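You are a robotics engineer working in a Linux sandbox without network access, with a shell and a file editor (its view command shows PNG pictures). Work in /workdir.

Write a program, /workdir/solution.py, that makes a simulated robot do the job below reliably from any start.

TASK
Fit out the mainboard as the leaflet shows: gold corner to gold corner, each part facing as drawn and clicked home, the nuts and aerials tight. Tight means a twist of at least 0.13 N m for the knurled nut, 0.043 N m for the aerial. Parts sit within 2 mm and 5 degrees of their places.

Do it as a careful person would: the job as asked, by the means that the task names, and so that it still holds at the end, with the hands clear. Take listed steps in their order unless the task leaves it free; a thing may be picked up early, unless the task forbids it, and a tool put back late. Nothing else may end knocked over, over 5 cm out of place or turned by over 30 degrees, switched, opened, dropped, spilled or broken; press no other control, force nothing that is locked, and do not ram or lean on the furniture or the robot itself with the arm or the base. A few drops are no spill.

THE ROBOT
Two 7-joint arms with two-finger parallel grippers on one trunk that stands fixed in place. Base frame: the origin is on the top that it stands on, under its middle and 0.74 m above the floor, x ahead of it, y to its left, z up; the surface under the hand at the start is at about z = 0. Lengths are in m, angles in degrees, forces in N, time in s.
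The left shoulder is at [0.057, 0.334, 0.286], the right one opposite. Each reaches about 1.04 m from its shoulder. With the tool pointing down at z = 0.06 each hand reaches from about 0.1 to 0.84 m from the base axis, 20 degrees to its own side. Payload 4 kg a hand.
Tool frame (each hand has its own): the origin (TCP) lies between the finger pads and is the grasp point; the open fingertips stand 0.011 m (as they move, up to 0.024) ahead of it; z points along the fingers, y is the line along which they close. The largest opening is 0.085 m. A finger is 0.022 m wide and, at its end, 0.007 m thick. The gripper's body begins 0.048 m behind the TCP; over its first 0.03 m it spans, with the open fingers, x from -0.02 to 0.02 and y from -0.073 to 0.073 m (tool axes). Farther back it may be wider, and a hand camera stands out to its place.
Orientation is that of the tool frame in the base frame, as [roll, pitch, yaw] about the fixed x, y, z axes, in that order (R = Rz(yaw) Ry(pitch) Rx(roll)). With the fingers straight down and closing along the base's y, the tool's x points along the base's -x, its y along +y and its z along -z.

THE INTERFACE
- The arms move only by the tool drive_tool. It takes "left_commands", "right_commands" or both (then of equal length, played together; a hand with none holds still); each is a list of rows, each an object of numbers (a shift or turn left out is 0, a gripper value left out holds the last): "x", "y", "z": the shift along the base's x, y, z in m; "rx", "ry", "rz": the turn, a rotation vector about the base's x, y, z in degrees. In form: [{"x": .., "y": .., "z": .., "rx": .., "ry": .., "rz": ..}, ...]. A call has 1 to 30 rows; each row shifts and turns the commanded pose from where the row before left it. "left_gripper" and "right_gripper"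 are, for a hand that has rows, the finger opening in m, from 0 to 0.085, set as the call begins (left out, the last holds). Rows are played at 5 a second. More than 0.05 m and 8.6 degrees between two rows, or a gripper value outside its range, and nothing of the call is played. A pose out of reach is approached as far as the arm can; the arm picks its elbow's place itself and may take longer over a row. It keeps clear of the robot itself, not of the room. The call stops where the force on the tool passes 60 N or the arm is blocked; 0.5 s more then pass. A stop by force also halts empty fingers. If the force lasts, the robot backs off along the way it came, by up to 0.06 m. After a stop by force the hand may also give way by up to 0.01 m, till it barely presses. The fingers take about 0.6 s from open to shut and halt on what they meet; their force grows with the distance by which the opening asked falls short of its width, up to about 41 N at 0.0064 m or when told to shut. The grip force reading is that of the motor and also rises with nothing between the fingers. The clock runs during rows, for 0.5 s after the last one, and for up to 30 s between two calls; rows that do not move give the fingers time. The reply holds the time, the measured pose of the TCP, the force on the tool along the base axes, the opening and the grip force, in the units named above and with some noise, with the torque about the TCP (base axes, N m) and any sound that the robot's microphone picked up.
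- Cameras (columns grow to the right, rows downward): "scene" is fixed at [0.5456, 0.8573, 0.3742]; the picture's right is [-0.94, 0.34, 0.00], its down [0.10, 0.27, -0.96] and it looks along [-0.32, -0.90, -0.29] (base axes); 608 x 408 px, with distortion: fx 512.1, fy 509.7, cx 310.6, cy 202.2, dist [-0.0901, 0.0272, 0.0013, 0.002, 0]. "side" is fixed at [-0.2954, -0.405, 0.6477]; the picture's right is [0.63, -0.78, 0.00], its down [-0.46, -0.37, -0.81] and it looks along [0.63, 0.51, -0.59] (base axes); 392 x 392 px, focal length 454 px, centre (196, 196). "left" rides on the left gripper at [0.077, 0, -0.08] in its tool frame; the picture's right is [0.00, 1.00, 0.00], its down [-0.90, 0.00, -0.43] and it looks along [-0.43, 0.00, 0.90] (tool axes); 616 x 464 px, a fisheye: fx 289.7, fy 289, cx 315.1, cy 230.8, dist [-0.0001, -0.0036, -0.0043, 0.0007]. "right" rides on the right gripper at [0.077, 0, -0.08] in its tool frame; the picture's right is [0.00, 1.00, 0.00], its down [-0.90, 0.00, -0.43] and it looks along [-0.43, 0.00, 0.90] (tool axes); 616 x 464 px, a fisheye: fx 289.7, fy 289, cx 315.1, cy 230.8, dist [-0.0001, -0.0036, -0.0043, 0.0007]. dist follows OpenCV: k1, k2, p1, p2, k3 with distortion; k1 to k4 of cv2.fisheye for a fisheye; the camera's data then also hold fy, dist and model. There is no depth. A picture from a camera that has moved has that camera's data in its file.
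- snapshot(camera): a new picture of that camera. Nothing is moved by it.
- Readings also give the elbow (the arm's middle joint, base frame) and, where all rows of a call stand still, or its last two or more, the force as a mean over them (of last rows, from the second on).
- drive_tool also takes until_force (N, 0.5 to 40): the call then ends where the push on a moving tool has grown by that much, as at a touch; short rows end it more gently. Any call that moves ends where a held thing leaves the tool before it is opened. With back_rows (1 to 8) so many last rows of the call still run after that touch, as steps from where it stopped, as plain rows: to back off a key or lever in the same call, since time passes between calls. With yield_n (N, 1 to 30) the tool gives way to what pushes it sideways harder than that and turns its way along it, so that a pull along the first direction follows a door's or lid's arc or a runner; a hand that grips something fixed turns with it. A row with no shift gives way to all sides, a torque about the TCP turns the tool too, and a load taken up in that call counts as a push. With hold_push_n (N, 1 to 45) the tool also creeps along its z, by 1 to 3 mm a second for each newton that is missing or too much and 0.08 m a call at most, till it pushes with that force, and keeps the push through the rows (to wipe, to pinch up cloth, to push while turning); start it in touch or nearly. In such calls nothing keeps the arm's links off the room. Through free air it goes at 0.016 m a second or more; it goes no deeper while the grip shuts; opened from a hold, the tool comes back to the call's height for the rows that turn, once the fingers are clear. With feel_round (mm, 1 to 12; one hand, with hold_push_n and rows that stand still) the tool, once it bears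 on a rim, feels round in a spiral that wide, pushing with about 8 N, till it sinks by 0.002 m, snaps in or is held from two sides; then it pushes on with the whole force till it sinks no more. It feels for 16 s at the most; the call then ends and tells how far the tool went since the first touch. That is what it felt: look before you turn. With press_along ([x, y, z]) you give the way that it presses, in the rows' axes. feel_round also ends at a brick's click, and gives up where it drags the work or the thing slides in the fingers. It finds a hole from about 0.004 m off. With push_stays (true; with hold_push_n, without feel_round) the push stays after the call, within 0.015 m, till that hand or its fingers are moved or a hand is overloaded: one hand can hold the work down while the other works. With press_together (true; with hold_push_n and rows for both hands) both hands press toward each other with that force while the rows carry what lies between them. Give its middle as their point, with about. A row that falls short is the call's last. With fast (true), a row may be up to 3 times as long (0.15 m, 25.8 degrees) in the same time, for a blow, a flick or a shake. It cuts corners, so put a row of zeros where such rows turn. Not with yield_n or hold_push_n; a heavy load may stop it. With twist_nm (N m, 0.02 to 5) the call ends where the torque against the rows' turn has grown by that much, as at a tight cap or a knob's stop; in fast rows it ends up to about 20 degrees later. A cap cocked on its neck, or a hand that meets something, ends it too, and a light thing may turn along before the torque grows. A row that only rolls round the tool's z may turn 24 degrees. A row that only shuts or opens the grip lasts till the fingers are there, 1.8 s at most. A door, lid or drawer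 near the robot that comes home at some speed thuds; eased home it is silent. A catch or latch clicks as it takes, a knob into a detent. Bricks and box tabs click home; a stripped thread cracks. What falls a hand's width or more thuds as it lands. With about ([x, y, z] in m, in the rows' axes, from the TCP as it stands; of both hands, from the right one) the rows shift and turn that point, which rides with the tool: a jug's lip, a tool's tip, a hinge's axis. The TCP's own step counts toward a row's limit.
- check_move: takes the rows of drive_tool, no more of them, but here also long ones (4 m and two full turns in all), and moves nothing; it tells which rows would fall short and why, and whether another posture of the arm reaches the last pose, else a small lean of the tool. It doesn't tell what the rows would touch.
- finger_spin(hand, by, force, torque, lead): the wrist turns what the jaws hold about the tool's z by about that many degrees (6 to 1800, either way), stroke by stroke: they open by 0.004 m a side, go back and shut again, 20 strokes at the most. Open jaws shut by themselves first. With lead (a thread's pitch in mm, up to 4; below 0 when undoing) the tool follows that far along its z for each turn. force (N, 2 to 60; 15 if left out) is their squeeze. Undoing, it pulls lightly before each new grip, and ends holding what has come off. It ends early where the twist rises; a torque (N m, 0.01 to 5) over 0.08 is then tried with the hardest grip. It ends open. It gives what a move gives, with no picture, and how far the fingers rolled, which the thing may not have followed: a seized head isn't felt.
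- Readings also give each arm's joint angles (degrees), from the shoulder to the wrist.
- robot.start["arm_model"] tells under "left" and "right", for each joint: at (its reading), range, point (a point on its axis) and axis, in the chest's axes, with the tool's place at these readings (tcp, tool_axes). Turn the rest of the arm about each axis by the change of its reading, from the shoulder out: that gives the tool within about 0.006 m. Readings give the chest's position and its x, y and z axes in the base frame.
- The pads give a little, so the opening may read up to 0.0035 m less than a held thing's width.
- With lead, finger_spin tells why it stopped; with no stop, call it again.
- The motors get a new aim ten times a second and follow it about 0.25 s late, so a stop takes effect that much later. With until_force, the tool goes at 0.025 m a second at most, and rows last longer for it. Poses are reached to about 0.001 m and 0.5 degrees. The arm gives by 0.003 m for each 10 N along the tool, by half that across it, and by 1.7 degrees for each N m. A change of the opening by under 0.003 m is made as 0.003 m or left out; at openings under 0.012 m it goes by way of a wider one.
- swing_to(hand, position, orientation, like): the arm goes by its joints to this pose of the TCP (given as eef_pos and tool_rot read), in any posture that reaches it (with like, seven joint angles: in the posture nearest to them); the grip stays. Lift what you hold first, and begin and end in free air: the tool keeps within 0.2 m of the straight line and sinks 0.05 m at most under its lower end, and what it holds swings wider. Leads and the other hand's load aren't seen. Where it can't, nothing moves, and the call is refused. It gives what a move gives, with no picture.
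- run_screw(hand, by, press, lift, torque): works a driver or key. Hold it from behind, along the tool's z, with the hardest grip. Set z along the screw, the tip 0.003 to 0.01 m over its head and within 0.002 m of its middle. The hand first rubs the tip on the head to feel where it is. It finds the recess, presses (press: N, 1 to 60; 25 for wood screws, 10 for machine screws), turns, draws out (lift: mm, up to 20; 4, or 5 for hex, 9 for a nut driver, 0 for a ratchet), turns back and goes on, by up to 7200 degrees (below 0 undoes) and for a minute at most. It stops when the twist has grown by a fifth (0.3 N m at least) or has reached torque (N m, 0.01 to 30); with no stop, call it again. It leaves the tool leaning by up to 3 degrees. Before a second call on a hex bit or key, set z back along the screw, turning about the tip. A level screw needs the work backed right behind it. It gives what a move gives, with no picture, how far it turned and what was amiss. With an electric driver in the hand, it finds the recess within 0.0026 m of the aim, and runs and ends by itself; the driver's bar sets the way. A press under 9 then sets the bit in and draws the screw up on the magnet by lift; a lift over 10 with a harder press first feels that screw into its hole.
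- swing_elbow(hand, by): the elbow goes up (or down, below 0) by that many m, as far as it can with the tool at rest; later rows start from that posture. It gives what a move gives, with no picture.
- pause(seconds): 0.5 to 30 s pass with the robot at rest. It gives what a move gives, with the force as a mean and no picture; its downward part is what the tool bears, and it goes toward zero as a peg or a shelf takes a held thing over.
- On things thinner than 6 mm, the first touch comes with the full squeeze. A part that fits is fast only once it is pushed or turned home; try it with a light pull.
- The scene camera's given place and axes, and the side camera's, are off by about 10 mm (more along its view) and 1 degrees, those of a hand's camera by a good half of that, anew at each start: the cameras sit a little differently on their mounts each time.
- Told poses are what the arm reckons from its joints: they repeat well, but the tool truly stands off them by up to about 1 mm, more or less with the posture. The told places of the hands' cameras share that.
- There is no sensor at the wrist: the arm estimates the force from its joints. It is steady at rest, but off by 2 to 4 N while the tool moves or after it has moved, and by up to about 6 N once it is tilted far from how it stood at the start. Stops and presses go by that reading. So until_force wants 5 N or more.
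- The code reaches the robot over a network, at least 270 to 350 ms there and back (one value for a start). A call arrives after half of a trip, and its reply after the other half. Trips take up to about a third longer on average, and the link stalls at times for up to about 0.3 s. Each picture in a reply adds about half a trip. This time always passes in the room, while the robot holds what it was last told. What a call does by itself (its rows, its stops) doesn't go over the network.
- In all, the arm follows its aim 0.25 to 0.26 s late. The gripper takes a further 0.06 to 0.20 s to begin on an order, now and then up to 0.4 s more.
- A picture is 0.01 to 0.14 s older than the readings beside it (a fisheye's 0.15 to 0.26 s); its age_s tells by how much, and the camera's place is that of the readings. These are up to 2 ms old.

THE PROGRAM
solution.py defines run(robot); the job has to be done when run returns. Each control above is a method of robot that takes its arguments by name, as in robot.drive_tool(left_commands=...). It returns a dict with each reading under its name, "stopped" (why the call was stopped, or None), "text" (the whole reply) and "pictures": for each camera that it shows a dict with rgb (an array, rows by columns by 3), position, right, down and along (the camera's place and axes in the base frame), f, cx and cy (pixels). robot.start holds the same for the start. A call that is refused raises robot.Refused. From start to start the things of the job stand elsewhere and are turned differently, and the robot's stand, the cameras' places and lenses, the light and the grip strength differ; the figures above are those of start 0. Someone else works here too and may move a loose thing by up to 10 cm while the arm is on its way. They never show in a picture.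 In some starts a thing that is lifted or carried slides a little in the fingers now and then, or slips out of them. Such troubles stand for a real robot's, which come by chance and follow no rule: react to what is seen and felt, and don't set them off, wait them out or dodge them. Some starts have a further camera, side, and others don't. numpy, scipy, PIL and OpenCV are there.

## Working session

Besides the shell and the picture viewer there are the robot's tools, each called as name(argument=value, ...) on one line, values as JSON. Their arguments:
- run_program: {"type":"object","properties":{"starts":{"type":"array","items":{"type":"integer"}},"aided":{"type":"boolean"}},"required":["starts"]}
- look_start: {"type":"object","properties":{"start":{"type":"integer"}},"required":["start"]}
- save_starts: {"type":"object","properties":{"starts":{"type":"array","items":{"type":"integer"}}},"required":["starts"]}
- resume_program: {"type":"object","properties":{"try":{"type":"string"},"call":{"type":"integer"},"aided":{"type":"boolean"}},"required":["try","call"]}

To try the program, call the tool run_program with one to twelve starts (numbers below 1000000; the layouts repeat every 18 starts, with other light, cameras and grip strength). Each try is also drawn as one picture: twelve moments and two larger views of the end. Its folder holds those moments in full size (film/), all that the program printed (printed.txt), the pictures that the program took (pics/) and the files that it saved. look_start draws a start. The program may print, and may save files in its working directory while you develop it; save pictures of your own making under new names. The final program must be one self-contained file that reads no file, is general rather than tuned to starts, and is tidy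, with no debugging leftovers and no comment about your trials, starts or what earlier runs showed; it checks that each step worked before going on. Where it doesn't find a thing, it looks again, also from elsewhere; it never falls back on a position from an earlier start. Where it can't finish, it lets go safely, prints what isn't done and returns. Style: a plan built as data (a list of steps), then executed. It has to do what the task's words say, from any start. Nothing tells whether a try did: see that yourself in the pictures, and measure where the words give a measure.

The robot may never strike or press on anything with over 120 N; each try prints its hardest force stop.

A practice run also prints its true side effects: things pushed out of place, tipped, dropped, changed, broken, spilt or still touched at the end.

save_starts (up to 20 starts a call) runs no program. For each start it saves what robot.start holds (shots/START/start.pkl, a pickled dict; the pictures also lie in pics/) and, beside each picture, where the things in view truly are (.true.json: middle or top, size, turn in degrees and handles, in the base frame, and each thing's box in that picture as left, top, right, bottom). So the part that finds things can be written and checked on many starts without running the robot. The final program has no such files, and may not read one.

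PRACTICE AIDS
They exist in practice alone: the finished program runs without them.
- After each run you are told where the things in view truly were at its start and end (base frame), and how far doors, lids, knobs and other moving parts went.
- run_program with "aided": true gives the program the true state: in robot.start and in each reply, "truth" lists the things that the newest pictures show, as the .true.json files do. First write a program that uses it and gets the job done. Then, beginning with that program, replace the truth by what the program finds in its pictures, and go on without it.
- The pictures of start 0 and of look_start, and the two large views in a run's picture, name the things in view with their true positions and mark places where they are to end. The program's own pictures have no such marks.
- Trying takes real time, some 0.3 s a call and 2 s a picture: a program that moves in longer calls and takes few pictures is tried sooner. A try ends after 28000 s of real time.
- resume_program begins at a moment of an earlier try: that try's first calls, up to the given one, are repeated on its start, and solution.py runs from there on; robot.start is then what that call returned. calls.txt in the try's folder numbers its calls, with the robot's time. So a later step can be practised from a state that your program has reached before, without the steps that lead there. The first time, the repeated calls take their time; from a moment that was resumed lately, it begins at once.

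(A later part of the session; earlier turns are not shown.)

```bash
cd /workdir; cat src/90_job.py
```

```text
# ---------------------------------------------------------------- the job

Step = namedtuple("Step", "kind seat action amount")

# In the leaflet's order: the kind of part, its seat on the board (mm), and how it goes home, with what
# force (N) or twist (N m).
PLAN = [
    Step("processor", (-62, 16, 22), "lay", 8),
    Step("heat sink", (-62, 16, 28), "lay", 8),
    Step("knurled nut", (-62, -42, 33), "screw", 0.18),
    Step("knurled nut", (-62, 74, 33), "screw", 0.18),
    Step("fan", (-62, 16, 60), "click", 22),
    Step("memory module", (0, 12, 20), "click", 30),
    Step("memory module", (25, 12, 20), "click", 30),
    Step("power module", (63, 35, 20), "click", 30),
    Step("graphics card", (-53.4, -79.45, 20), "click", 30),
    Step("drive", (110, 40, 10), "click", 30),
    Step("boot stick", (110, -55, 22), "click", 25),
    Step("aerial", (-114, -12, 33.6), "screw", 0.06),
    Step("aerial", (-114, 62, 33.6), "screw", 0.06),
]

# Things that are easy to tell are looked for first; once known, they cannot be mistaken for the others.
SEARCH_ORDER = ("graphics card", "processor", "heat sink", "fan", "power module", "aerial", "memory module",
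                "boot stick", "drive", "knurled nut")
ATTEMPTS = 9
HOVER = 0.05
IN_THE_FINGERS = 0.24
MISCHANCES = (Trouble, ValueError, IndexError, cv2.error)


@dataclass
class Hold:
    """A part in a hand: the grip as last measured, the tool's pose then, and the aim (to fit, pass or move it)."""
    hand: str
    part: Part
    grip: Grip
    tool: np.ndarray
    aim: str


def clamped(tool, place, grip):
    """The grip that jaws get when they shut at a tool pose: they centre and square the part."""
    offset = pose_twist(inv(tool) @ place @ grip.pose) * [1, 0, 1, 0, 1, 0]
    return Grip(grip.pose @ inv(twist_pose(offset)), grip.width)


def slippages(before, now):
    """How a part may have slid in the fingers (tool axes): downward, at any time between two poses of the tool."""
    first, last = (unit(-tool[2, :3] * [1, 0, 1]) for tool in (before, now))
    downs = [last] if first @ last > 0.96 else [last, unit(first + last), first]
    return [np.zeros(3), -3 * MM * last] + [length * MM * down for down in downs for length in (3, 6, 9, 12, 16)]


class Job:
    def __init__(self, robot):
        self.rig = Rig(robot)
        self.bench = Bench(self.rig, [Part(KINDS[name]) for name in SEARCH_ORDER for step in PLAN if step.kind == name])
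        self.planner = Planner(self.bench)
        self.hold = None

    def parts_for(self, step):
        return [part for part in self.bench.parts if part.kind.name == step.kind and part.seat is None]

    def prepare(self):
        """Find the board and the parts. The stick looks alike from both sides; it is stored facing as the memory does."""
        self.bench.survey(CHANCE.uniform(0.24, 0.27))
        for part in self.bench.parts * 2:
            if part.pose is None:
                self.bench.find(part)
        stored = {part.kind.name: part for part in self.bench.parts if part.holder}
        if {"boot stick", "memory module"} <= set(stored):
            stick = stored["boot stick"]
            if stick.pose[:3, 0] @ stored["memory module"].pose[:3, 0] < 0:
                stick.pose = stick.pose @ turn("z", 180)
                stick.holder = Body(stick.holder.shape, stick.holder.pose @ turn("z", 180))

    # ---- the part in the hand

    def held_body(self):
        return Body(self.hold.part.kind.shape, self.rig.pose(self.hold.hand) @ inv(self.hold.grip.pose))

    def holds(self, hand, kind, grip):
        return max(grip.width - 3.5 * MM, (kind.shut + 1.2) * MM) < self.rig.width(hand) < grip.width + 1.7 * MM

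    def check_hold(self):
        if not self.holds(self.hold.hand, self.hold.part.kind, self.hold.grip):
            raise Trouble("it is not in the fingers as it should be")

    def carry(self, target):
        """Take the held part to a pose of the tool, gently and low where the arm allows."""
        rig, hold = self.rig, self.hold
        start = rig.pose(hold.hand)
        winding, _ = rig.route(hold.hand, start, rig.joints(hold.hand), target)
        paths = self.planner.low_paths(hold.part, hold.grip, start, target, winding)
        path = next((path for path in paths if rig.can_follow(hold.hand, path)), over_the_top(start, target, winding, **PACE))
        trace("carry", len(path), [k for k, other in enumerate(paths) if other is path], np.array([pose[2, 3] for pose in path[::4]]) * 100)
        rig.follow(hold.hand, path)
        self.check_hold()

    def measure_grip(self, *other_views):
        """Take a view, and see in it and in any from the other hand how far the part has slid in the fingers."""
        self.check_hold()
        hold, view = self.hold, self.rig.look(self.hold.hand)
        shape, pose = self.held_body()
        frame, options = view.tool @ shift(z=0.015), []
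        for slide in slippages(hold.tool, view.tool):
            slack = np.hypot([0.5, 0.2, 0.5, 0.3, 0.8, 0.3], np.r_[1.4 * np.abs(view.tool[2, :3]), 0, 0, 0])
            fit = refine(Body(shape, shift(*view.tool[:3, :3] @ slide) @ pose), [view], slack, (), (4, 2), frame)
            scores = [refine(Body(shape, fit.pose), [other], (1.5, 1.5, 1.5, 1, 1, 1), [view.fingers]).score for other in other_views]
            options.append((np.mean([fit.score, *scores]) - 0.03 * slide.any(), fit))
        score, fit = max(options, key=lambda option: option[0])
        trace("fit", f"held {score:.2f} {np.array([o[0] for o in options])[:7]} d{pose_twist(inv(frame) @ fit.pose @ inv(pose) @ frame) * np.repeat([1000, 57.3], 3)}", self.hold.part.kind, fit, view)
        if score < IN_THE_FINGERS:
            raise Trouble("it is not to be seen in the fingers as it should be")
        hold.grip, hold.tool = Grip(inv(fit.pose) @ view.tool, hold.grip.width), view.tool
        return view

    def let_go(self, hand, opening, back=0.05):
        """Open the fingers and draw them back."""
        self.rig.grip(hand, max(opening, self.rig.width(hand)))
        self.rig.move(hand, self.rig.pose(hand) @ shift(z=-back), step=0.015)

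    def close_on(self, way, kind):
        """Go in along the fingers to a grip on a part and shut them; gives the grip that they got."""
        rig, hand = self.rig, way.hand
        rig.settle(hand, way.pose @ shift(z=-0.032))
        rig.move(hand, way.pose, until_force=8)
        for depth in kind.depths if apart(rig.pose(hand), way.pose)[0] < 3 * MM else ():
            rig.settle(hand, way.pose @ shift_mm(z=depth))
            grip = clamped(rig.pose(hand), way.place, way.grip)
            rig.grip(hand, kind.shut * MM)
            if self.holds(hand, kind, grip):
                return grip
            if rig.width(hand) < grip.width:
                break
            rig.grip(hand, way.opening)
        self.planner.shun(way)
        self.let_go(hand, way.opening)
        raise Trouble("the fingers did not get it")

    def first_reachable(self, hand, options):
        """The first option whose pose the arm gets to as it stands, or else after a change of posture."""
        for check, option in itertools.product((self.rig.can_visit, self.rig.get_ready), options[:8]):
            if check(hand, [option.pose]):
                return option
        raise Trouble("it cannot be taken there with this grip")

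    # ---- picking up, passing on, setting down

    def choose(self, step):
        """The best pick that the arm can carry out, with the hand brought over it."""
        seat, parts = shift_mm(*step.seat), self.parts_for(step)
        for part in parts:
            if part.pose is None:
                self.bench.find_again(part, seat)
        picks = by_cost(pick for part in parts if part.pose is not None for pick in self.planner.picks(part, seat))
        for pick in picks[:10]:
            trace("pick", step.kind, f"{pick.cost:.1f} {pick.way.cost:.1f}", pick.way.hand, round(pick.way.opening * 1000), pick.way.pose[:3, 3], pick.way.pose[:3, 2], pick.aim)
            self.rig.clear_way(pick.way.hand)
            self.planner.shun(pick.way)
            stations = [pick.way.pose, pick.way.pose @ shift(z=-HOVER), *[way.pose for way in [pick.then] if way]]
            if self.rig.get_ready(pick.way.hand, stations, pick.way.opening):
                return pick
        found = [part for part in parts if part.pose is not None]
        for part in found:
            part.lose(middle_of(part.body))
        raise Trouble("no hand can take it" if found else "it is not to be found")

    def slide(self, part, start, end):
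        """Press the fingertips lightly on a part and draw it along the table."""
        rig, hand = self.rig, start.hand
        part.lose(apply(end.place, part.kind.shape.middle))
        rig.move(hand, raised(start.pose, 0.012))
        rig.move(hand, raised(start.pose, -0.015), step=0.003, until_force=6)
        here = rig.pose(hand)
        there = shift(*(end.place - start.place)[:2, 3]) @ here
        rig.drive(hand, rows_through([here, *line(here, there, step=0.004)]), hold_push_n=8, press_along=[0, 0, -1])
        rig.move(hand, raised(rig.pose(hand), HOVER))

    def pick_up(self, step):
        _, part, way, aim, then = self.choose(step)
        rig, hand, spin = self.rig, way.hand, inv(part.pose) @ way.place
        rig.travel(hand, way.pose @ shift(z=-HOVER))
        there = self.bench.follow_part(part, rig.look(hand))
        way = way._replace(place=part.pose @ spin)
        part.lose(middle_of(part.body))
        if not there:
            raise Trouble("it is no longer where it was")
        if aim == "slide":
            self.slide(part, way, then)
            return
        self.hold = Hold(hand, part, self.close_on(way, part.kind), way.pose, aim)
        if not self.in_seat(step):
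            rig.move(hand, raised(rig.pose(hand), 0.03), step=0.006)
            self.check_hold()

    def hand_over(self, step):
        rig, hold = self.rig, self.hold
        giver, taker, kind = hold.hand, OTHER[hold.hand], hold.part.kind
        fitting = self.planner.fitting_grips(taker, hold.part, shift_mm(*step.seat))
        spots = self.planner.open_spots(0.03, rig.pose(giver)[:3, 3])
        _, pose, way = self.first_reachable(giver, self.planner.meetings(giver, hold.part, hold.grip, fitting, spots))
        trace("meeting", f"{_:.1f}", way.place[:3, 3], way.pose[:3, 2], pose[:3, 2])
        hold.grip = Grip(inv(way.place) @ pose, hold.grip.width)
        self.carry(pose)
        stations = [way.pose @ shift(z=-distance) for distance in (0.12, 0.05, 0)]
        if not (rig.get_ready(taker, stations[:1], way.opening) and rig.can_follow(taker, stations)):
            self.planner.shun(way)
            raise Trouble("the hands cannot meet")
        for station in stations[:2]:
            rig.follow(taker, line(rig.pose(taker), station))
        view = rig.look(taker)
        own_view = self.measure_grip(view)
        fit = refine(self.held_body(), [view, own_view], (1.5, 1.5, 1.5, 1, 1, 1), [own_view.fingers])
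        trace("fit", f"taker {(middle_of(Body(kind.shape, fit.pose)) - middle_of(self.held_body())) * 1000}", kind, fit, view)
        self.hold = Hold(taker, hold.part, self.close_on(way._replace(place=fit.pose), kind), way.pose, "fit")
        self.let_go(giver, hold.grip.width + TO_LET_GO[0], 0.1)
        rig.clear_way(taker)

    def set_down(self):
        rig, hold = self.rig, self.hold
        way = self.first_reachable(hold.hand, self.planner.set_downs(hold.hand, hold.part, hold.grip, rig.pose(hold.hand)[:3, 3]))
        self.carry(raised(way.pose, 0.05))
        with suppress(Trouble):
            self.measure_grip()
        self.check_hold()
        way = way._replace(grip=hold.grip)
        rig.settle(hold.hand, raised(way.pose, 0.03))
        rig.move(hold.hand, raised(way.pose, -4 * MM), step=0.002, until_force=5)
        for reach in (3, 6) if hold.part.holder and way.place[2, 2] > 0.9 else ():
            if self.gap(way) > 3:
                self.press(way, 8, feel_round=reach)
        hold.part.pose, self.hold = hold.part.kind.levelled(self.held_body().pose), None
        if hold.part.doubtful:
            hold.part.lose(middle_of(hold.part.body))
        self.let_go(hold.hand, way.opening)

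    # ---- fitting

    def in_seat(self, step):
        """Whether the held part is already in its seat's mouth."""
        kind, seat = self.hold.part.kind, self.bench.board @ shift_mm(*step.seat)
        offsets = [pose_twist(inv(place) @ self.held_body().pose) for place in kind.alike(seat)]
        return any(np.linalg.norm(offset[:2]) < 2 * MM and offset[2] < (kind.rim - 1) * MM and np.linalg.norm(offset[3:]) < 0.3
                   for offset in offsets)

    def line_up(self, step):
        """Bring the held part just over its seat; gives the way that it is to go on."""
        rig, hold = self.rig, self.hold
        hand, rim = hold.hand, hold.part.kind.rim * MM
        ways = self.planner.seatings(hand, hold.part, shift_mm(*step.seat), [hold.grip])
        if ways and self.in_seat(step):
            return min(ways, key=lambda way: apart(way.pose, rig.pose(hand))[1])
        way = self.first_reachable(hand, ways)
        seat = inv(self.bench.board) @ way.place
        self.carry(raised(way.pose, rim + 0.04))
        for height in (0.012, 0.004):
            view = self.measure_grip()
            if not self.bench.follow_board([view], [self.held_body()]):
                raise Trouble("the board is no longer where it was")
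            rig.settle(hand, raised(self.bench.board @ seat @ hold.grip.pose, rim + height))
        return way._replace(place=self.bench.board @ seat, grip=hold.grip)

    def gap(self, way):
        """How far the held part stands over its seat (mm)."""
        return (self.rig.pose(way.hand)[2, 3] - way.pose[2, 3]) / MM

    def heard_snap(self):
        return "snap" in self.rig.reading["text"].partition("heard:")[2]

    def press(self, way, force, **options):
        self.rig.drive(way.hand, [STILL] * (5 if options else 10), hold_push_n=force, press_along=[0, 0, -1], **options)
        trace("gap", round(self.gap(way), 1))
        return self.heard_snap()

    def lower(self, way):
        """Lower the part until it bears; again if that is on the rim and the tool has strayed from its line."""
        rig, rim = self.rig, self.hold.part.kind.rim
        for attempt in range(4):
            if attempt:
                rig.move(way.hand, raised(way.pose, (rim + 3) * MM), step=0.004)
            rig.move(way.hand, raised(way.pose, -9 * MM), step=0.002, until_force=6)
            stray = np.linalg.norm((rig.pose(way.hand) - way.pose)[:2, 3])
            trace("gap", round(self.gap(way), 1), f"({stray * 1000:.1f})")
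            if self.heard_snap() or self.gap(way) < rim - 3.3 or stray < 0.6 * MM:
                break

    def enter(self, step, way):
        """Lower the part, and feel for the way in if it bears on the rim; tells whether it snapped."""
        self.lower(way)
        if self.heard_snap() or self.gap(way) < self.hold.part.kind.rim - 2:
            return self.heard_snap()
        return self.press(way, step.amount if step.action == "click" else 10, feel_round=4)

    def lay(self, step, way):
        if self.hold.part.kind.rim < 4:
            self.lower(way)
            return self.gap(way) < 1
        self.enter(step, way)
        return self.gap(way) < 2.5

    def click(self, step, way):
        return self.enter(step, way) or self.press(way, step.amount) or self.press(way, step.amount + 5, feel_round=4)

    def screw(self, step, way):
        self.enter(step, way)
        if self.gap(way) > self.hold.part.kind.rim - 1:
            return False
        stops = 0
        for _ in range(8):
            text = self.rig.call("finger_spin", hand=way.hand, by=1080, force=15, torque=step.amount, lead=1.0)["text"]
            trace("gap", round(self.gap(way), 1))
            stops = stops + 1 if "rose to the torque" in text else 0
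            if stops == 2:
                return True
            if "nothing" in text:
                break
        raise Trouble("it does not get tight")

    def fit(self, step):
        rig, bench, hold = self.rig, self.bench, self.hold
        for _ in range(3):
            way = self.line_up(step)
            if getattr(self, step.action)(step, way):
                break
            rig.move(hold.hand, raised(rig.pose(hold.hand), 0.025), step=0.005)
        else:
            self.planner.shun(way)
            raise Trouble("it does not go home")
        self.hold, hold.part.seat = None, inv(bench.board) @ way.place
        self.let_go(hold.hand, way.opening)
        views = [rig.look(hold.hand)]
        bench.follow_board(views)
        if (not bench.shows_seated(hold.part, views, CONVINCING)
                and not bench.shows_seated(hold.part, views + bench.look_at(way.place[:3, 3], 2, 0.14), STILL_THERE)):
            hold.part.lose(way.place[:3, 3])
            raise Trouble("it does not sit as it should")

    # ---- going through the steps

    def regroup(self):
        """After a mishap: set down what is still held, get the hands clear, and look at the board again."""
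        rig, hold = self.rig, self.hold
        if hold and not self.holds(hold.hand, hold.part.kind, hold.grip):
            hold.part.lose(middle_of(self.held_body()))
            self.hold = None
            self.let_go(hold.hand, hold.grip.width + TO_LET_GO[0])
        elif hold:
            rig.clear_way(hold.hand)
            self.set_down()
        self.bench.check_board()

    def advance(self, step):
        """Do the next thing that a step needs; tells whether that has finished it."""
        if self.hold is None:
            self.pick_up(step)
        elif self.hold.aim == "pass":
            self.hand_over(step)
        elif self.hold.aim == "move" or self.hold.part.doubtful:
            self.set_down()
        else:
            self.fit(step)
            return True
        return False

    def carry_out(self, step):
        trace("step", step)
        for attempt in range(ATTEMPTS):
            try:
                if not self.bench.overview:
                    self.prepare()
                elif attempt:
                    self.regroup()
                if any(self.advance(step) for _ in range(8)):
                    return True
            except MISCHANCES as trouble:
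                print(f"{step.kind}: {trouble}")
                trace("trouble", trouble)
        return False

    def finish(self):
        """Put down what is still held, and take the hands clear."""
        for action in (self.regroup,) * 2 * bool(self.hold) + tuple(partial(self.rig.park, hand) for hand in HANDS):
            with suppress(*MISCHANCES):
                action()


def run(robot):
    job = Job(robot)
    undone = list(itertools.dropwhile(job.carry_out, PLAN))
    job.finish()
    print("Not done: " + ", ".join(step.kind for step in undone) if undone else "All parts are fitted.")
```

```bash
cd /workdir; cat src/10_geom.py src/40_things.py src/45_kinds.py
```

```text
import itertools
from collections import namedtuple
from contextlib import suppress
from dataclasses import dataclass
from functools import cached_property, lru_cache, partial

import cv2
import numpy as np
from scipy.ndimage import gaussian_filter1d
from scipy.optimize import least_squares
from scipy.spatial.transform import Rotation

MM = 0.001
HANDS = ("left", "right")
OTHER = {"left": "right", "right": "left"}


class Trouble(Exception):
    """A step went wrong in a way that a fresh attempt may put right."""


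# ---------------------------------------------------------------- poses (4 x 4, metres)

def shift(x=0.0, y=0.0, z=0.0):
    pose = np.eye(4)
    pose[:3, 3] = x, y, z
    return pose


def shift_mm(x=0.0, y=0.0, z=0.0):
    return shift(x * MM, y * MM, z * MM)


def turn(axis, degrees):
    pose = np.eye(4)
    i, j = {"x": (1, 2), "y": (2, 0), "z": (0, 1)}[axis]
    c, s = np.cos(np.radians(degrees)), np.sin(np.radians(degrees))
    pose[i, i], pose[i, j], pose[j, i], pose[j, j] = c, -s, s, c
    return pose


def pose_of(position, rotation):
    pose = np.eye(4)
    pose[:3, :3], pose[:3, 3] = rotation, position
    return pose


def inv(pose):
    return pose_of(-pose[:3, :3].T @ pose[:3, 3], pose[:3, :3].T)


def apply(pose, points):
    return np.asarray(points, float) @ pose[:3, :3].T + pose[:3, 3]


def twist_pose(twist):
    """The pose that a shift (m) and a rotation vector (rad) make."""
    return pose_of(twist[:3], cv2.Rodrigues(np.array(twist[3:6], float))[0])


def pose_twist(pose):
    return np.r_[pose[:3, 3], Rotation.from_matrix(pose[:3, :3]).as_rotvec()]


def apart(a, b):
    """Distance (m) and angle (degrees) between two poses."""
    twist = pose_twist(inv(a) @ b)
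    return np.linalg.norm(twist[:3]), np.degrees(np.linalg.norm(twist[3:]))


def yaw_of(pose):
    return np.degrees(np.arctan2(pose[1, 0], pose[0, 0]))


def unit(vectors):
    vectors = np.asarray(vectors, float)
    return vectors / (np.linalg.norm(vectors, axis=-1, keepdims=True) + 1e-12)


def raised(pose, height):
    return shift(z=height) @ pose


def tool_pose(reply, hand):
    rotation = Rotation.from_euler("xyz", reply[hand + "_tool_rot"], degrees=True)
    return pose_of(reply[hand + "_eef_pos"], rotation.as_matrix())


DOWN = turn("y", 180)



# ---------------------------------------------------------------- the things of the job (mm)
# The board's origin is under the middle of its stand. A part's origin is under its middle, and its
# axes are the board's once it is fitted.

BOARD = Shape([
    box(span(0, 270), span(0, 190), (0, 6.5), "grey"),
    box((-125, 78), span(0, 170), (16, 17.6), "green"),
    *walls(span(-62, 48.7), span(16, 48.7), (17.6, 24.5), 3.8, "white"),
    box(span(-62, 42), span(16, 42), (17.6, 21.8), "white", sharp=False),
    box(span(-62, 35.3), span(16, 35.3), (21.8, 22), "gold"),
    *[rod((-62, y), 3, (17.6, 42), "metal", sharp=False) for y in (-42, 74)],
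    *[box(span(x, 8.3), (-56.5, 80.3), (17.6, 25), "black") for x in (0, 25)],
    *[box(span(x, 7.4), (80.3, 84.7), (17.6, 29.6), "white") for x in (0, 25)],
    *walls(span(63, 16.7), span(35, 57.8), (17.6, 30), 2.8, "white"),
    box(span(63, 12), span(35, 53), (17.6, 20), "white", sharp=False),
    box(span(63, 20), span(-32.5, 25), (17.6, 22.6), "metal"),
    box(span(-60.4, 92), span(-73, 9.8), (17.6, 27), "blue"),
    box(span(-114, 22), span(22.2, 104), (17.6, 33.6), "metal"),
    *[rod((-114, y), 3, (33.6, 42), "gold") for y in (-12, 62)],
    box(span(110, 30), span(-55, 30), (6.5, 19.6), "grey"),
    box(span(110, 15), span(-55, 9.3), (19.6, 27.7), "metal"),
    box(span(110, 13), span(40, 77), (6.5, 26), "black"),
], 5)

PROCESSOR = Shape([
    box(span(0, 40), span(0, 40), (0, 1.6), "green"),
    box(span(0, 35), span(0, 35), (1.6, 6), "white"),
    prism([(-17, -17), (-6, -17), (-17, -6)], (6, 6.1), "gold", sharp=False),
], 2.5)

HEAT_SINK = Shape([
    box(span(0, 35), span(0, 35), (0, 3), "orange"),
    box(span(0, 18), span(0, 134), (3, 5), "metal"),
    box(span(0, 54), span(0, 54), (5, 32), "metal"),
    *[box(span(x, 3), span(y, 3), (32, 38), "metal", sharp=False) for x in (-20, 20) for y in (-20, 20)],
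], 4)

NUT = Shape([
    rod((0, 0), 6.5, (0, 17), "metal"),
    rod((0, 0), 10, (17, 28), "metal"),
    *[rod((0, 0), radius, span(z, 0.1), "shiny", sharp=False) for radius, z in ((6.5, -0.05), (10, 16.95), (10, 28.05))],
], 2.5)

# A nut that stands on either end mirrors the floor in its sides; this much of it still shows.
NUT_ON_END = [Shape([rod((0, 0), 0.5, (0, 27.5), "shiny", sharp=False), rod((0, 0), 10, (27.5, 28), "metal")], 2),
              Shape([rod((0, 0), 6.5, (0, 17), "metal"), rod((0, 0), 10, (17, 17.5), "metal"),
                     rod((0, 0), 0.5, (17.5, 28), "shiny", sharp=False)], 2)]

FAN = Shape([
    box(span(0, 50), span(0, 50), (0, 14), "black"),
    rod((0, 0), 8, (14, 14.6), "amber"),
    rod((0, 0), 8, (-0.1, 0), "dark", sharp=False),
], 3.5)

MEMORY = Shape([
    box(span(0, 1.6), span(0, 128), (0, 6), "gold"),
    box(span(0, 7.2), (-65.5, 50.5), (6, 34), "red"),
    box(span(0, 7.2), (50.5, 65.5), (6, 34), "white"),
], 3.5)

POWER_MODULE = Shape([
    box(span(0, 10), span(0, 51), (0, 12), "white"),
    box(span(0, 10), span(0, 49.6), (12, 38), "gold"),
    *[box(span(0, 10.2), span(y, 10), (20, 30.5), "grey") for y in (-15, 0, 15)],
], 3)

CARD = Shape([
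    box(span(-7, 84), span(6.45, 1.6), (0, 9), "gold"),
    box((-67, 68), span(6.45, 1.6), (9, 64), "blue"),
    box(span(0, 105), (-7.25, 5.65), (13, 61), "blue"),
    box((-68, -67), (-7.25, 8.5), (9, 68), "any"),
    rod((37, 14.5), 19.5, (-7.5, -7.25), "dull", axis=1),
    rod((37, -14.5), 19.5, (7.25, 7.4), "navy", axis=1, sharp=False),
], 4.5)

STICK = Shape([box(span(0, 9), span(0, 4), (0, 7), "any"), box(span(0, 15.8), span(0, 6.8), (7, 42), "orange")], 2.5)

DRIVE = Shape([
    box(span(0, 7), span(0, 70), (0, 100), "mirror"),
    box(span(0, 7), span(0, 70), (100, 100.1), "metal", sharp=False),
    box((-3.6, -3.5), span(0, 58), (30, 91.5), "teal"),
], 4.5)

AERIAL = Shape([rod((0, 0), 6, (0, 10), "gold"), rod((0, 0), 6, (10, 70), "black")], 3.5)

# The two wooden racks, each in the frame of a part that stands in it.
CARD_RACK = Shape([box((-92, 127), (-19, 30), (-6, 0), "wood")], 5)
DRIVE_RACK = Shape([box((-20, 104), (-55, 194), (-6, 0), "wood"), box(span(84, 17), span(150, 58), (0, 8), "grey")], 5)


# ---------------------------------------------------------------- how each kind of part is handled

Site = namedtuple("Site", "axis width point")
Rest = namedtuple("Rest", "shape pose holder play")


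@dataclass(eq=False)
class Grip:
    """The tool's pose in a part's frame, the width between the pads there, and how much to avoid it."""
    pose: np.ndarray
    width: float
    cost: float = 0.0


def grip_at(tip, closing, approach, width, cost=0.0):
    """A grip in a part's frame whose fingertips, shut to the width, stand at tip (all in mm)."""
    position = (np.array(tip, float) - np.multiply(approach, finger_reach(width))) * MM
    return Grip(pose_of(position, np.c_[np.cross(closing, approach), closing, approach]), width * MM, cost)


def from_above(axis, width, height, leans=(0,), offsets=(0,), cost=0.0):
    """Grips from a part's top, with which it can be fitted, closing along its x (0) or y (1) axis."""
    closing, sideways, up = np.eye(3)[[axis, 1 - axis, 2]]
    return [grip_at(offset * sideways + (height + 11 * abs(np.sin(lean))) * up, sign * closing,
                    -np.cos(lean) * up - np.sin(lean) * sideways, width, cost + abs(offset) / 12 + 3 * abs(lean))
            for sign in (1, -1) for offset in offsets for lean in np.radians(leans)]


def sites(axis, width, *points):
    """Places between two faces by which a part can be picked up however it lies."""
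    return [Site(axis, width, np.array(point, float)) for point in points]


def lying(shape, rotation, floor=0.0, play=(0, 0)):
    """A thing that lies on a floor; play is how far (mm, degrees) it may be off that height and tilted."""
    return Rest(shape, shift(z=floor - apply(rotation, shape.corners)[:, 2].min()) @ rotation, None, play)


def racked(shape, height, holder):
    """A part that stands upright at a height (mm) with a holder round its foot."""
    return Rest(Shape([*shape.solids, holder], shape.spacing), shift_mm(z=height), Shape([holder], 4), (0, 0))


UPRIGHT, ON_ITS_SIDE = np.eye(4), turn("y", 90)
TUMBLED = (UPRIGHT, turn("x", 180), ON_ITS_SIDE, turn("y", -90), turn("x", 90), turn("x", -90))
ANY_TURN, LEANS = tuple(range(0, 360, 30)), (0, -14, 14, -27, 27)


@dataclass(eq=False)
class Kind:
    """A kind of part. In mm: how high its seat's rim is, how far the jaws shut, and how deep they try in turn.

    mark is the normal of a face that has to be seen to tell which way round the part is."""
    name: str
    shape: Shape
    grips: list
    sites: list
    rim: float
    rests: list
    turns: tuple = (0,)
    shut: float = 0.0
    depths: tuple = (0.0,)
    beside: str = ""
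    on_end: tuple = ()
    rack: Shape = None
    mark: tuple = ()

    def alike(self, pose):
        """The poses that cannot be told from this one."""
        return [pose @ turn("z", angle) for angle in self.turns]

    def tumbled(self, floor, play):
        """All the ways in which the part may have come to lie on a floor."""
        shapes = [*(self.on_end or [self.shape] * 2), *[self.shape] * (1 if self.turns == ANY_TURN else 4)]
        return [lying(shape, rotation, floor, play) for shape, rotation in zip(shapes, TUMBLED)]

    def levelled(self, pose, most=4.5):
        """A pose without its tilt, if that is slight (degrees); a round part that lies gets its y axis level."""
        if self.turns == ANY_TURN and abs(pose[2, 2]) < 0.9:
            pose = pose @ turn("z", (np.degrees(np.arctan2(pose[2, 1], pose[2, 0])) + 90) % 180 - 90)
        axis, middle = pose[:3, np.abs(pose[2, :3]).argmax()], apply(pose, self.shape.middle)
        tilt = np.cross(axis * np.sign(axis[2]), [0, 0, 1])
        angle = np.arcsin(np.linalg.norm(tilt))
        if angle > np.radians(most):
            return pose
        return shift(*middle) @ twist_pose(np.r_[0, 0, 0, angle * unit(tilt)]) @ shift(*-middle) @ pose


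KINDS = {kind.name: kind for kind in (
    Kind("processor", PROCESSOR, from_above(1, 35, 3.1) + from_above(0, 35, 3.1, cost=1.5),
         sites(0, 40, (0, 0, 1)) + sites(1, 40, (0, 0, 1)), rim=2.5,
         rests=[racked(PROCESSOR, 18, box(span(0, 36), span(0, 36), (-12, 0), "black"))],
         shut=32, depths=(1.3, 0.6, -0.1, -0.8), mark=(0, 0, 1)),
    Kind("heat sink", HEAT_SINK, from_above(0, 54, 13, LEANS) + from_above(1, 54, 13, LEANS),
         sites(0, 54, (0, 0, 16)) + sites(1, 54, (0, 0, 19)), rim=11, rests=[lying(HEAT_SINK, UPRIGHT)], turns=(0, 180)),
    Kind("knurled nut", NUT, from_above(1, 20, 17.5),
         sites(1, 13, (0, 0, 3)) + sites(1, 20, (0, 0, 23)) + sites(2, 28, (0, 0, 14)), rim=9,
         rests=[lying(NUT, ON_ITS_SIDE)], turns=ANY_TURN, on_end=NUT_ON_END),
    Kind("fan", FAN, from_above(0, 50, 3, LEANS[:3]),
         sites(0, 50, (0, 0, 7)) + sites(2, 14, (17, 0, 7), (-17, 0, 7), (0, 17, 7), (0, -17, 7)), rim=6,
         rests=[lying(FAN, UPRIGHT)], turns=(0, 90, 180, 270)),
    Kind("memory module", MEMORY, from_above(0, 7.2, 17, (*LEANS, -38, 38), (0, -12, 12)),
         sites(0, 7.2, *[(0, y, 20) for y in (-53, -35, 35, 53)]) + sites(2, 34, *[(0, y, 17) for y in range(-51, 52, 17)]), rim=5,
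         rests=[racked(MEMORY, 6, box(span(0, 14), span(0, 138), (0, 12), "grey"))]),
    Kind("power module", POWER_MODULE, from_above(0, 10, 19, LEANS, (0, -12, 12)),
         sites(1, 51, (0, 0, 8), (0, 0, 14)) + sites(2, 38, (0, -15, 19), (0, 0, 19), (0, 15, 19)), rim=10,
         rests=[lying(POWER_MODULE, inv(ON_ITS_SIDE)), racked(POWER_MODULE, 6, box(span(0, 17), span(0, 58), (0, 8), "grey"))]),
    Kind("graphics card", CARD, from_above(1, 14.5, 42, LEANS),
         sites(1, 14.5, (-32, 0, 37), (32, 0, 37)) + sites(2, 64, *[(x, 3, 32) for x in (-36, -16, 4, 24)]) + sites(2, 55, (48, 3, 36.5)), rim=7,
         rests=[racked(CARD, 6, box((-55, 45), (0, 13), (0, 9.5), "any", sharp=False))], rack=CARD_RACK),
    Kind("boot stick", STICK, from_above(0, 17, 25, LEANS[:3]) + from_above(1, 8, 25, LEANS[:3], cost=0.3),
         sites(0, 17, (0, 0, 11), (0, 0, 30)) + sites(1, 8, (0, 0, 11), (0, 0, 30)) + sites(2, 42, (0, 0, 21)), rim=6,
         rests=[racked(STICK, 6, box(span(0, 24), span(0, 15), (0, 15), "grey"))], beside="memory module"),
    Kind("drive", DRIVE, from_above(0, 7, 72, LEANS),
         sites(1, 70, *[(0, 0, z) for z in (22, 42, 62, 82)]) + sites(0, 7, (0, -20, 42), (0, 20, 42), (0, 0, 15)), rim=16,
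         rests=[racked(DRIVE, 6, box(span(0, 14), span(0, 77), (0, 17), "grey"))], beside="memory module",
         rack=DRIVE_RACK, mark=(-1, 0, 0)),
    Kind("aerial", AERIAL, from_above(1, 12, 46),
         sites(1, 12, (0, 0, 24), (0, 0, 10), (0, 0, 40), (0, 0, 58)) + sites(2, 70, (0, 0, 35)), rim=8,
         rests=[lying(AERIAL, UPRIGHT, 6 * MM)], turns=ANY_TURN),
)}
```

```bash
cd /workdir; cat src/70_bench.py
```

```text
# ---------------------------------------------------------------- what is known of the work place

TRUNK = Body(Shape([rod((0, 0), 55, (0, 75), "black"), box((-115, 80), span(0, 60), (75, 100), "black"),
                    rod((-15, 0), 32, (100, 260), "black")], 8), np.eye(4))
TABLE_MIDDLE, TABLE_RADIUS = np.array([0.3, 0.05]), 0.55
OUTLOOKS = ((0.43, 0.36, 180), (0.26, 0.25, 155), (0.45, 0.08, 120), (0.24, 0.50, 190))
CELL, CORNER, CELLS = 0.008, np.array([-0.2, -0.8]), (130, 200)
SPOTS = np.indices(CELLS).reshape(2, -1).T * CELL + CORNER
ROOM, HEADROOM, LOOSE_HEIGHT = 8 * MM, 20 * MM, 20 * MM
WORTH_A_LOOK, PLAUSIBLE, CONVINCING = 0.27, 0.36, 0.48
STILL_THERE = 0.33


@dataclass(eq=False)
class Part:
    """One part of the job: lying about (pose), fitted (seat, in the board's frame), in a hand, or lost near a point.

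    It is doubtful while the face with its mark has not been seen."""
    kind: Kind
    pose: np.ndarray = None
    seat: np.ndarray = None
    holder: Body = None
    lost_near: np.ndarray = None
    was: Body = None
    doubtful: bool = False

    @property
    def body(self):
        return Body(self.kind.shape, self.pose)

    def lose(self, point):
        self.was = self.was if self.pose is None else self.body
        self.pose, self.seat, self.lost_near = None, None, point


def cell_of(points):
    cells = np.clip(np.rint((points[..., :2] - CORNER) / CELL).astype(int), 0, np.subtract(CELLS, 1))
    return cells[..., 0], cells[..., 1]


def skimming(relief, poses, cloud):
    """The poses, each at the height at which a cloud of points in its frame just passes over a relief."""
    points = cloud @ poses[:, :3, :3].transpose(0, 2, 1) + poses[:, None, :3, 3]
    poses = poses.copy()
    poses[:, 2, 3] += (relief[cell_of(points)] - points[..., 2]).max(1) + HEADROOM
    return poses


def footprint(bodies):
    """The cells of the table that the bodies stand over, with a margin."""
    cells = np.zeros(CELLS, np.uint8)
    for shape, pose in bodies:
        cells[cell_of(apply(pose, shape.cloud))] = 1
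    return cv2.dilate(cells, np.ones((5, 5), np.uint8)) > 0


def clearance(hand, body):
    """How near a body comes to a gripper, if nearer than ROOM; below zero where they overlap."""
    points = apply(inv(hand.pose) @ body.pose, body.shape.cloud)
    near = (np.abs(points - hand.shape.middle) < hand.shape.size / 2 + ROOM).all(1)
    return hand.shape.depths(points[near]).min(initial=ROOM) if near.any() else ROOM


def tightness(gap):
    return np.inf if gap < -2 * MM else 1.5 * (1 - min(gap, ROOM) / ROOM) ** 2 + 3 * max(0.0, 1 - gap / MM)


def hides_mark(kind, sighting, views):
    """Whether a sighting out of its rack leaves in doubt which way round a part is."""
    if not kind.mark or sighting.rest.holder:
        return False
    pose = sighting.fit.pose
    sights = unit([view.camera[:3, 3] - apply(pose, kind.shape.middle) for view in views])
    return (sights @ pose[:3, :3] @ kind.mark).max() < 0.25


class Bench:
    """The board, the parts and whatever else stands on the table, as the hands' cameras have shown them."""

    def __init__(self, rig, parts):
        self.rig, self.parts = rig, parts
        self.board, self.racks = None, []
        self.overview, self.recent = [], []
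        self.heights = np.zeros(CELLS)

    def bodies(self, but=None):
        """The board, then the robot's trunk, the holders and the parts."""
        parts = [part for part in self.parts if part is not but]
        return [Body(BOARD, self.board), TRUNK, *(part.holder for part in parts if part.holder),
                *(Body(part.kind.shape, self.board @ part.seat) for part in parts if part.seat is not None),
                *(part.body for part in parts if part.pose is not None)]

    def around(self, part):
        """All bodies but the part's own."""
        return self.bodies(but=part) + [part.holder] * bool(part.holder)

    def chart(self):
        """Map how high unknown things may reach: up to where some picture shows the bare wood behind."""
        levels = np.array([0.003, 0.012, 0.025, 0.04, 0.06, 0.09, 0.13, 0.18, 0.27])
        free = np.zeros((len(levels), len(SPOTS)), bool)
        for view in self.overview:
            bare = cv2.erode((view.clear & (view.maps([WOOD])[0] > 90)).astype(np.uint8), np.ones((3, 3), np.uint8)) > 0
            free |= [bare[view.index(view.pixels(np.c_[SPOTS, np.full(len(SPOTS), level)]))] for level in levels]
        free[-1] = True
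        self.heights = np.where(footprint(self.bodies()), 0, (levels - levels[0])[free.argmax(0)].reshape(CELLS))

    def crowding(self, hand, bodies):
        """A cost for a gripper's nearness to the table, to the bodies and to what the map leaves in doubt."""
        points = apply(hand.pose, hand.shape.cloud[::7])
        cost = 12 * np.clip((self.heights[cell_of(points)] - points[:, 2]) / 0.01 + 0.3, 0, 1).mean()
        cost += tightness(2 * apply(hand.pose, hand.shape.corners)[:, 2].min())
        for body in (*bodies, *self.racks):
            if np.linalg.norm((middle_of(body) - hand.pose[:3, 3])[:2]) < body.shape.radius + 0.16 and cost < np.inf:
                cost += tightness(clearance(hand, body))
        return cost

    def relief(self, part, *hands):
        """How high all but a part reaches over each cell: small loose things may lie anywhere, tall ones not at a hand."""
        heights = np.where(footprint(hands), LOOSE_HEIGHT, np.maximum(self.heights, LOOSE_HEIGHT))
        for shape, pose in self.around(part):
            points = apply(pose, shape.cloud)
            np.maximum.at(heights, cell_of(points), points[:, 2])
        return cv2.dilate(heights, np.ones((3, 3), np.uint8))

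    def free_spots(self, radius):
        """Places with this much bare table around them, and how much room there is."""
        taken = footprint(self.bodies() + self.racks) | (self.heights > 0.01)
        room = cv2.distanceTransform((~taken).astype(np.uint8), cv2.DIST_L2, 5).ravel() * CELL
        coarse = (np.indices(CELLS).reshape(2, -1) % 4 == 0).all(0)
        return SPOTS[coarse & (room > radius)], room[coarse & (room > radius)]

    # ---- taking views

    def look_from(self, hand, poses):
        views = []
        for pose in poses:
            if self.rig.get_ready(hand, [pose], 0.085):
                self.rig.travel(hand, pose)
                views.append(self.rig.look(hand))
        return views

    def look_round(self, hand, height):
        """Views of this hand's half of the table."""
        side = self.rig.chains[hand].side
        self.rig.clear_way(hand)
        return self.look_from(hand, [shift(x, side * y, height) @ turn("z", side * yaw) @ DOWN for x, y, yaw in OUTLOOKS])

    def circle_board(self, hand):
        """Views of the board from all sides, with the hand at different slants."""
        chain, middle, poses = self.rig.chains[hand], apply(self.board, BOARD.middle), []
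        heading = np.degrees(np.arctan2(*(chain.points[1] - middle)[1::-1]))
        for yaw, pitch, roll in ((-80, 0, 0), (-25, -20, 0), (25, 0, 20), (80, 0, 0)):
            slant = turn("z", heading + yaw) @ DOWN @ turn("y", pitch) @ turn("x", roll * chain.side)
            poses.append(shift(*middle - apply(slant @ NOMINAL_MOUNT, 0.27 * unit([0, -0.2, 1]))) @ slant)
        return self.look_from(hand, poses)

    def look_again(self, part, earlier_views):
        """Take views anew, with all marked as stale that cannot be the part."""
        views = []
        for earlier in earlier_views:
            self.rig.clear_way(earlier.eye.hand)
            for view in self.look_from(earlier.eye.hand, [earlier.tool]):
                view.compare(earlier, [part.was] * bool(part.was))
                trace("again", view.number, earlier.number)
                views.append(view)
        return views

    def look_at(self, point, count, rise=0.095, side=(0, 0, 0)):
        """Views of a point from different sides, that side first, with the hand that high over it or, where it must be, higher."""
        poses = np.array([shift(*point[:2], point[2] + rise + more) @ turn("z", yaw) @ DOWN @ shift(x=aside)
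                          for yaw in range(0, 360, 30) for more in (0, 0.04, 0.09) for aside in (0.015, 0.06)])
        bodies = self.bodies()
        costs = np.array([4 * self.crowding(gripper(raised(pose, -0.015), 0.085), bodies) for pose in poses])
        costs += 15 * np.linalg.norm(poses[:, :3, 3] - point, axis=1) - 80 * (poses @ NOMINAL_MOUNT)[:, :3, 3] @ side
        costs, views = np.array([costs + self.rig.chains[hand].postures(poses)[1] for hand in HANDS]), []
        for _ in range(count + 8):
            idle = [[0.4 * (hand != self.rig.busy)] for hand in HANDS]
            arm, best = np.unravel_index((costs + idle).argmin(), costs.shape)
            if len(views) == count or costs[arm, best] == np.inf:
                break
            costs[arm, best] = np.inf
            self.rig.clear_way(HANDS[arm])
            for view in self.look_from(HANDS[arm], [poses[best]]):
                views.append(view)
                costs += 3 * np.clip(0.3 + poses[:, :3, 0] @ view.tool[:3, 0], 0, None)
        if not views:
            raise Trouble("no hand can look there")
        return views

    # ---- the board

    def find_board(self, views, centre, radius):
        sightings = search([lying(BOARD, UPRIGHT, play=(5, 1))], views, centre, radius)
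        if not sightings:
            raise Trouble("the board is not in sight")
        self.board = sightings[0].fit.pose

    def survey(self, height):
        """Look the table over with both hands, find the board and calibrate the cameras on it."""
        overview = []
        for hand in HANDS:
            views = self.look_round(hand, height)
            self.find_board(views, TABLE_MIDDLE, 0.45)
            views += self.circle_board(hand)
            fit = calibrate(self.rig.eyes[hand], views, self.board)
            if fit.score < 0.4:
                raise Trouble("the board is not in sight")
            self.board = fit.pose
            overview += views
        self.overview, self.recent = overview, []
        self.chart()

    def follow_board(self, views, held=()):
        """Correct the board's pose by new views; False if it is no longer there."""
        fit = refine(Body(BOARD, self.board), views, (2, 2, 1, 0.15, 0.15, 0.6), [*self.bodies()[1:], *held], (6, 4, 2))
        trace("board", f"v{views[0].number} s{fit.score:.2f}", pose_twist(inv(self.board) @ fit.pose) * np.repeat([1000, 57.3], 3))
        if fit.score > STILL_THERE:
            self.board = fit.pose
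        return fit.score > STILL_THERE

    def check_board(self):
        views = self.look_at(apply(self.board, BOARD.middle), 2, 0.2)
        if not self.follow_board(views):
            self.find_board(views, self.board[:3, 3], 0.15)
            self.follow_board(views)

    # ---- the parts

    def sightings(self, part, rests, views, centre, radius):
        board, *others = self.bodies(but=part)
        if part.lost_near is None:
            return search(rests, views, centre, radius, [board, *others])
        holders = [part.holder] * bool(part.holder)
        return search(rests, views, centre, radius, others + holders, [board], Ground([board, *others, *self.racks], holders))

    def pick_out(self, part, rests, views, centre, radius):
        """Search views for a part, look at the likeliest sightings from close by, and take the best if it is good."""
        guesses, looks = self.sightings(part, rests, views, centre, radius), []
        points = [apply(guess.fit.pose, part.kind.shape.middle) for guess in guesses]
        odds = [guess.rank - 0.5 * max(0.0, np.linalg.norm(point - self.board[:3, 3]) - 0.33) for guess, point in zip(guesses, points)]
        for k in np.argsort(odds)[::-1]:
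            best = max((sighting.rank for sighting, _ in looks), default=0)
            if best > CONVINCING or len(looks) == 4 or guesses[k].rank < max(WORTH_A_LOOK, 0.8 * best):
                break
            if all(np.linalg.norm(apply(sighting.fit.pose, part.kind.shape.middle) - points[k]) > 0.02 for sighting, _ in looks):
                close = self.look_at(points[k], 2) + [view for view in best_views(views, points[k], 4) if view.stale.any()]
                sightings = self.sightings(part, rests, close, points[k], 0.025)
                trace("find", part.kind, guesses[k], sightings, close)
                looks += [(sighting, close) for sighting in sightings[:1]]
        looks = [look for look in looks if look[0].rank > PLAUSIBLE]
        if not looks:
            return False
        sighting, close = max(looks, key=lambda look: look[0].rank)
        if hides_mark(part.kind, sighting, close) and sighting.fit.pose[2, :3] @ part.kind.mark > -0.3:
            point = apply(sighting.fit.pose, part.kind.shape.middle)
            close = self.look_at(point, 1, side=sighting.fit.pose[:3, :3] @ part.kind.mark) + close
            sighting = (self.sightings(part, rests, close, point, 0.025) or [sighting])[0]
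        self.adopt(part, sighting, close)
        return True

    def adopt(self, part, sighting, views):
        shape, pose = part.kind.shape, sighting.fit.pose
        if sighting.rest.holder:
            part.holder = Body(sighting.rest.holder, part.kind.levelled(pose))
            if part.kind.rack and all(rack.shape is not part.kind.rack for rack in self.racks):
                self.racks.append(Body(part.kind.rack, part.holder.pose))
        settled, tilted = (refine(Body(shape, pose), views, slack, self.around(part), reaches=(4, 3, 2))
                           for slack in ((1, 1, 0.5, 0.5, 0.5, 1), (2, 2, 3, 6, 6, 3)))
        is_tilted = tilted.score > 1.03 * settled.score and apart(tilted.pose, settled.pose)[1] > 6
        part.pose, part.lost_near = part.kind.levelled((tilted if is_tilted else settled).pose), None
        part.doubtful = hides_mark(part.kind, sighting, views)
        self.heights[footprint([part.body, *[part.holder] * bool(part.holder)])] = 0
        self.recent = views + self.recent[:6]

    def find(self, part):
        """Find a part in the overview, first next to the kind that it is stored beside."""
        kind = part.kind
        beside = [other.holder for other in self.parts if other.kind.name == kind.beside and other.holder]
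        places = [(middle_of(holder), 0.16) for holder in beside[:1]] + [(TABLE_MIDDLE, TABLE_RADIUS)]
        return any(self.pick_out(part, kind.rests, self.overview + self.recent, *place) for place in places)

    def find_again(self, part, seat):
        """Find a lost part, however it lies now: by what has changed where it was lost, then anywhere, then from new sides."""
        kind, point = part.kind, part.lost_near
        anyhow = kind.tumbled(0, (2, 3)) + [rest for floor in (0.008, 0.019, 0.032) for rest in kind.tumbled(floor, (6, 14))]
        if point is not None:
            point = np.r_[point[:2], 0.02]
            nearest = best_views(self.overview, point, 4)
            views = self.look_again(part, nearest)
            if self.pick_out(part, anyhow, views, point, 0.15):
                return True
            views += self.look_again(part, [view for view in self.overview if view not in nearest])
            if self.pick_out(part, anyhow, views, TABLE_MIDDLE, TABLE_RADIUS):
                return True
            if self.pick_out(part, anyhow, self.look_at(point, 3, 0.19), point, 0.15):
                return True
        self.recent = [view for hand in HANDS for view in self.look_round(hand, CHANCE.uniform(0.21, 0.3))]
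        return self.pick_out(part, kind.rests + kind.tumbled(0, (2, 3)), self.recent, TABLE_MIDDLE, TABLE_RADIUS)

    def follow_part(self, part, view):
        """Correct a lying part's pose by one more view; False if it is no longer there."""
        fit = refine(part.body, [view], (2, 2, 0.6, 0.4, 0.4, 2), self.around(part), reaches=(6, 4, 2))
        trace("fit", "hover", part.kind, fit, view)
        if fit.score > STILL_THERE:
            part.pose = part.kind.levelled(fit.pose)
        return fit.score > STILL_THERE

    def shows_seated(self, part, views, score):
        """Whether the views show a part on its seat, with a fit that scores this well."""
        body = Body(part.kind.shape, self.board @ part.seat)
        fit = refine(body, views, (0.7, 0.7, 3, 2, 2, 1), self.around(part), (5, 3))
        trace("fit", f"home {pose_twist(inv(body.pose) @ fit.pose) * np.repeat([1000, 57.3], 3)}", part.kind, fit, views[0])
        distance, angle = apart(body.pose, fit.pose)
        return fit.score > score and distance < 2.5 * MM and angle < 5
```

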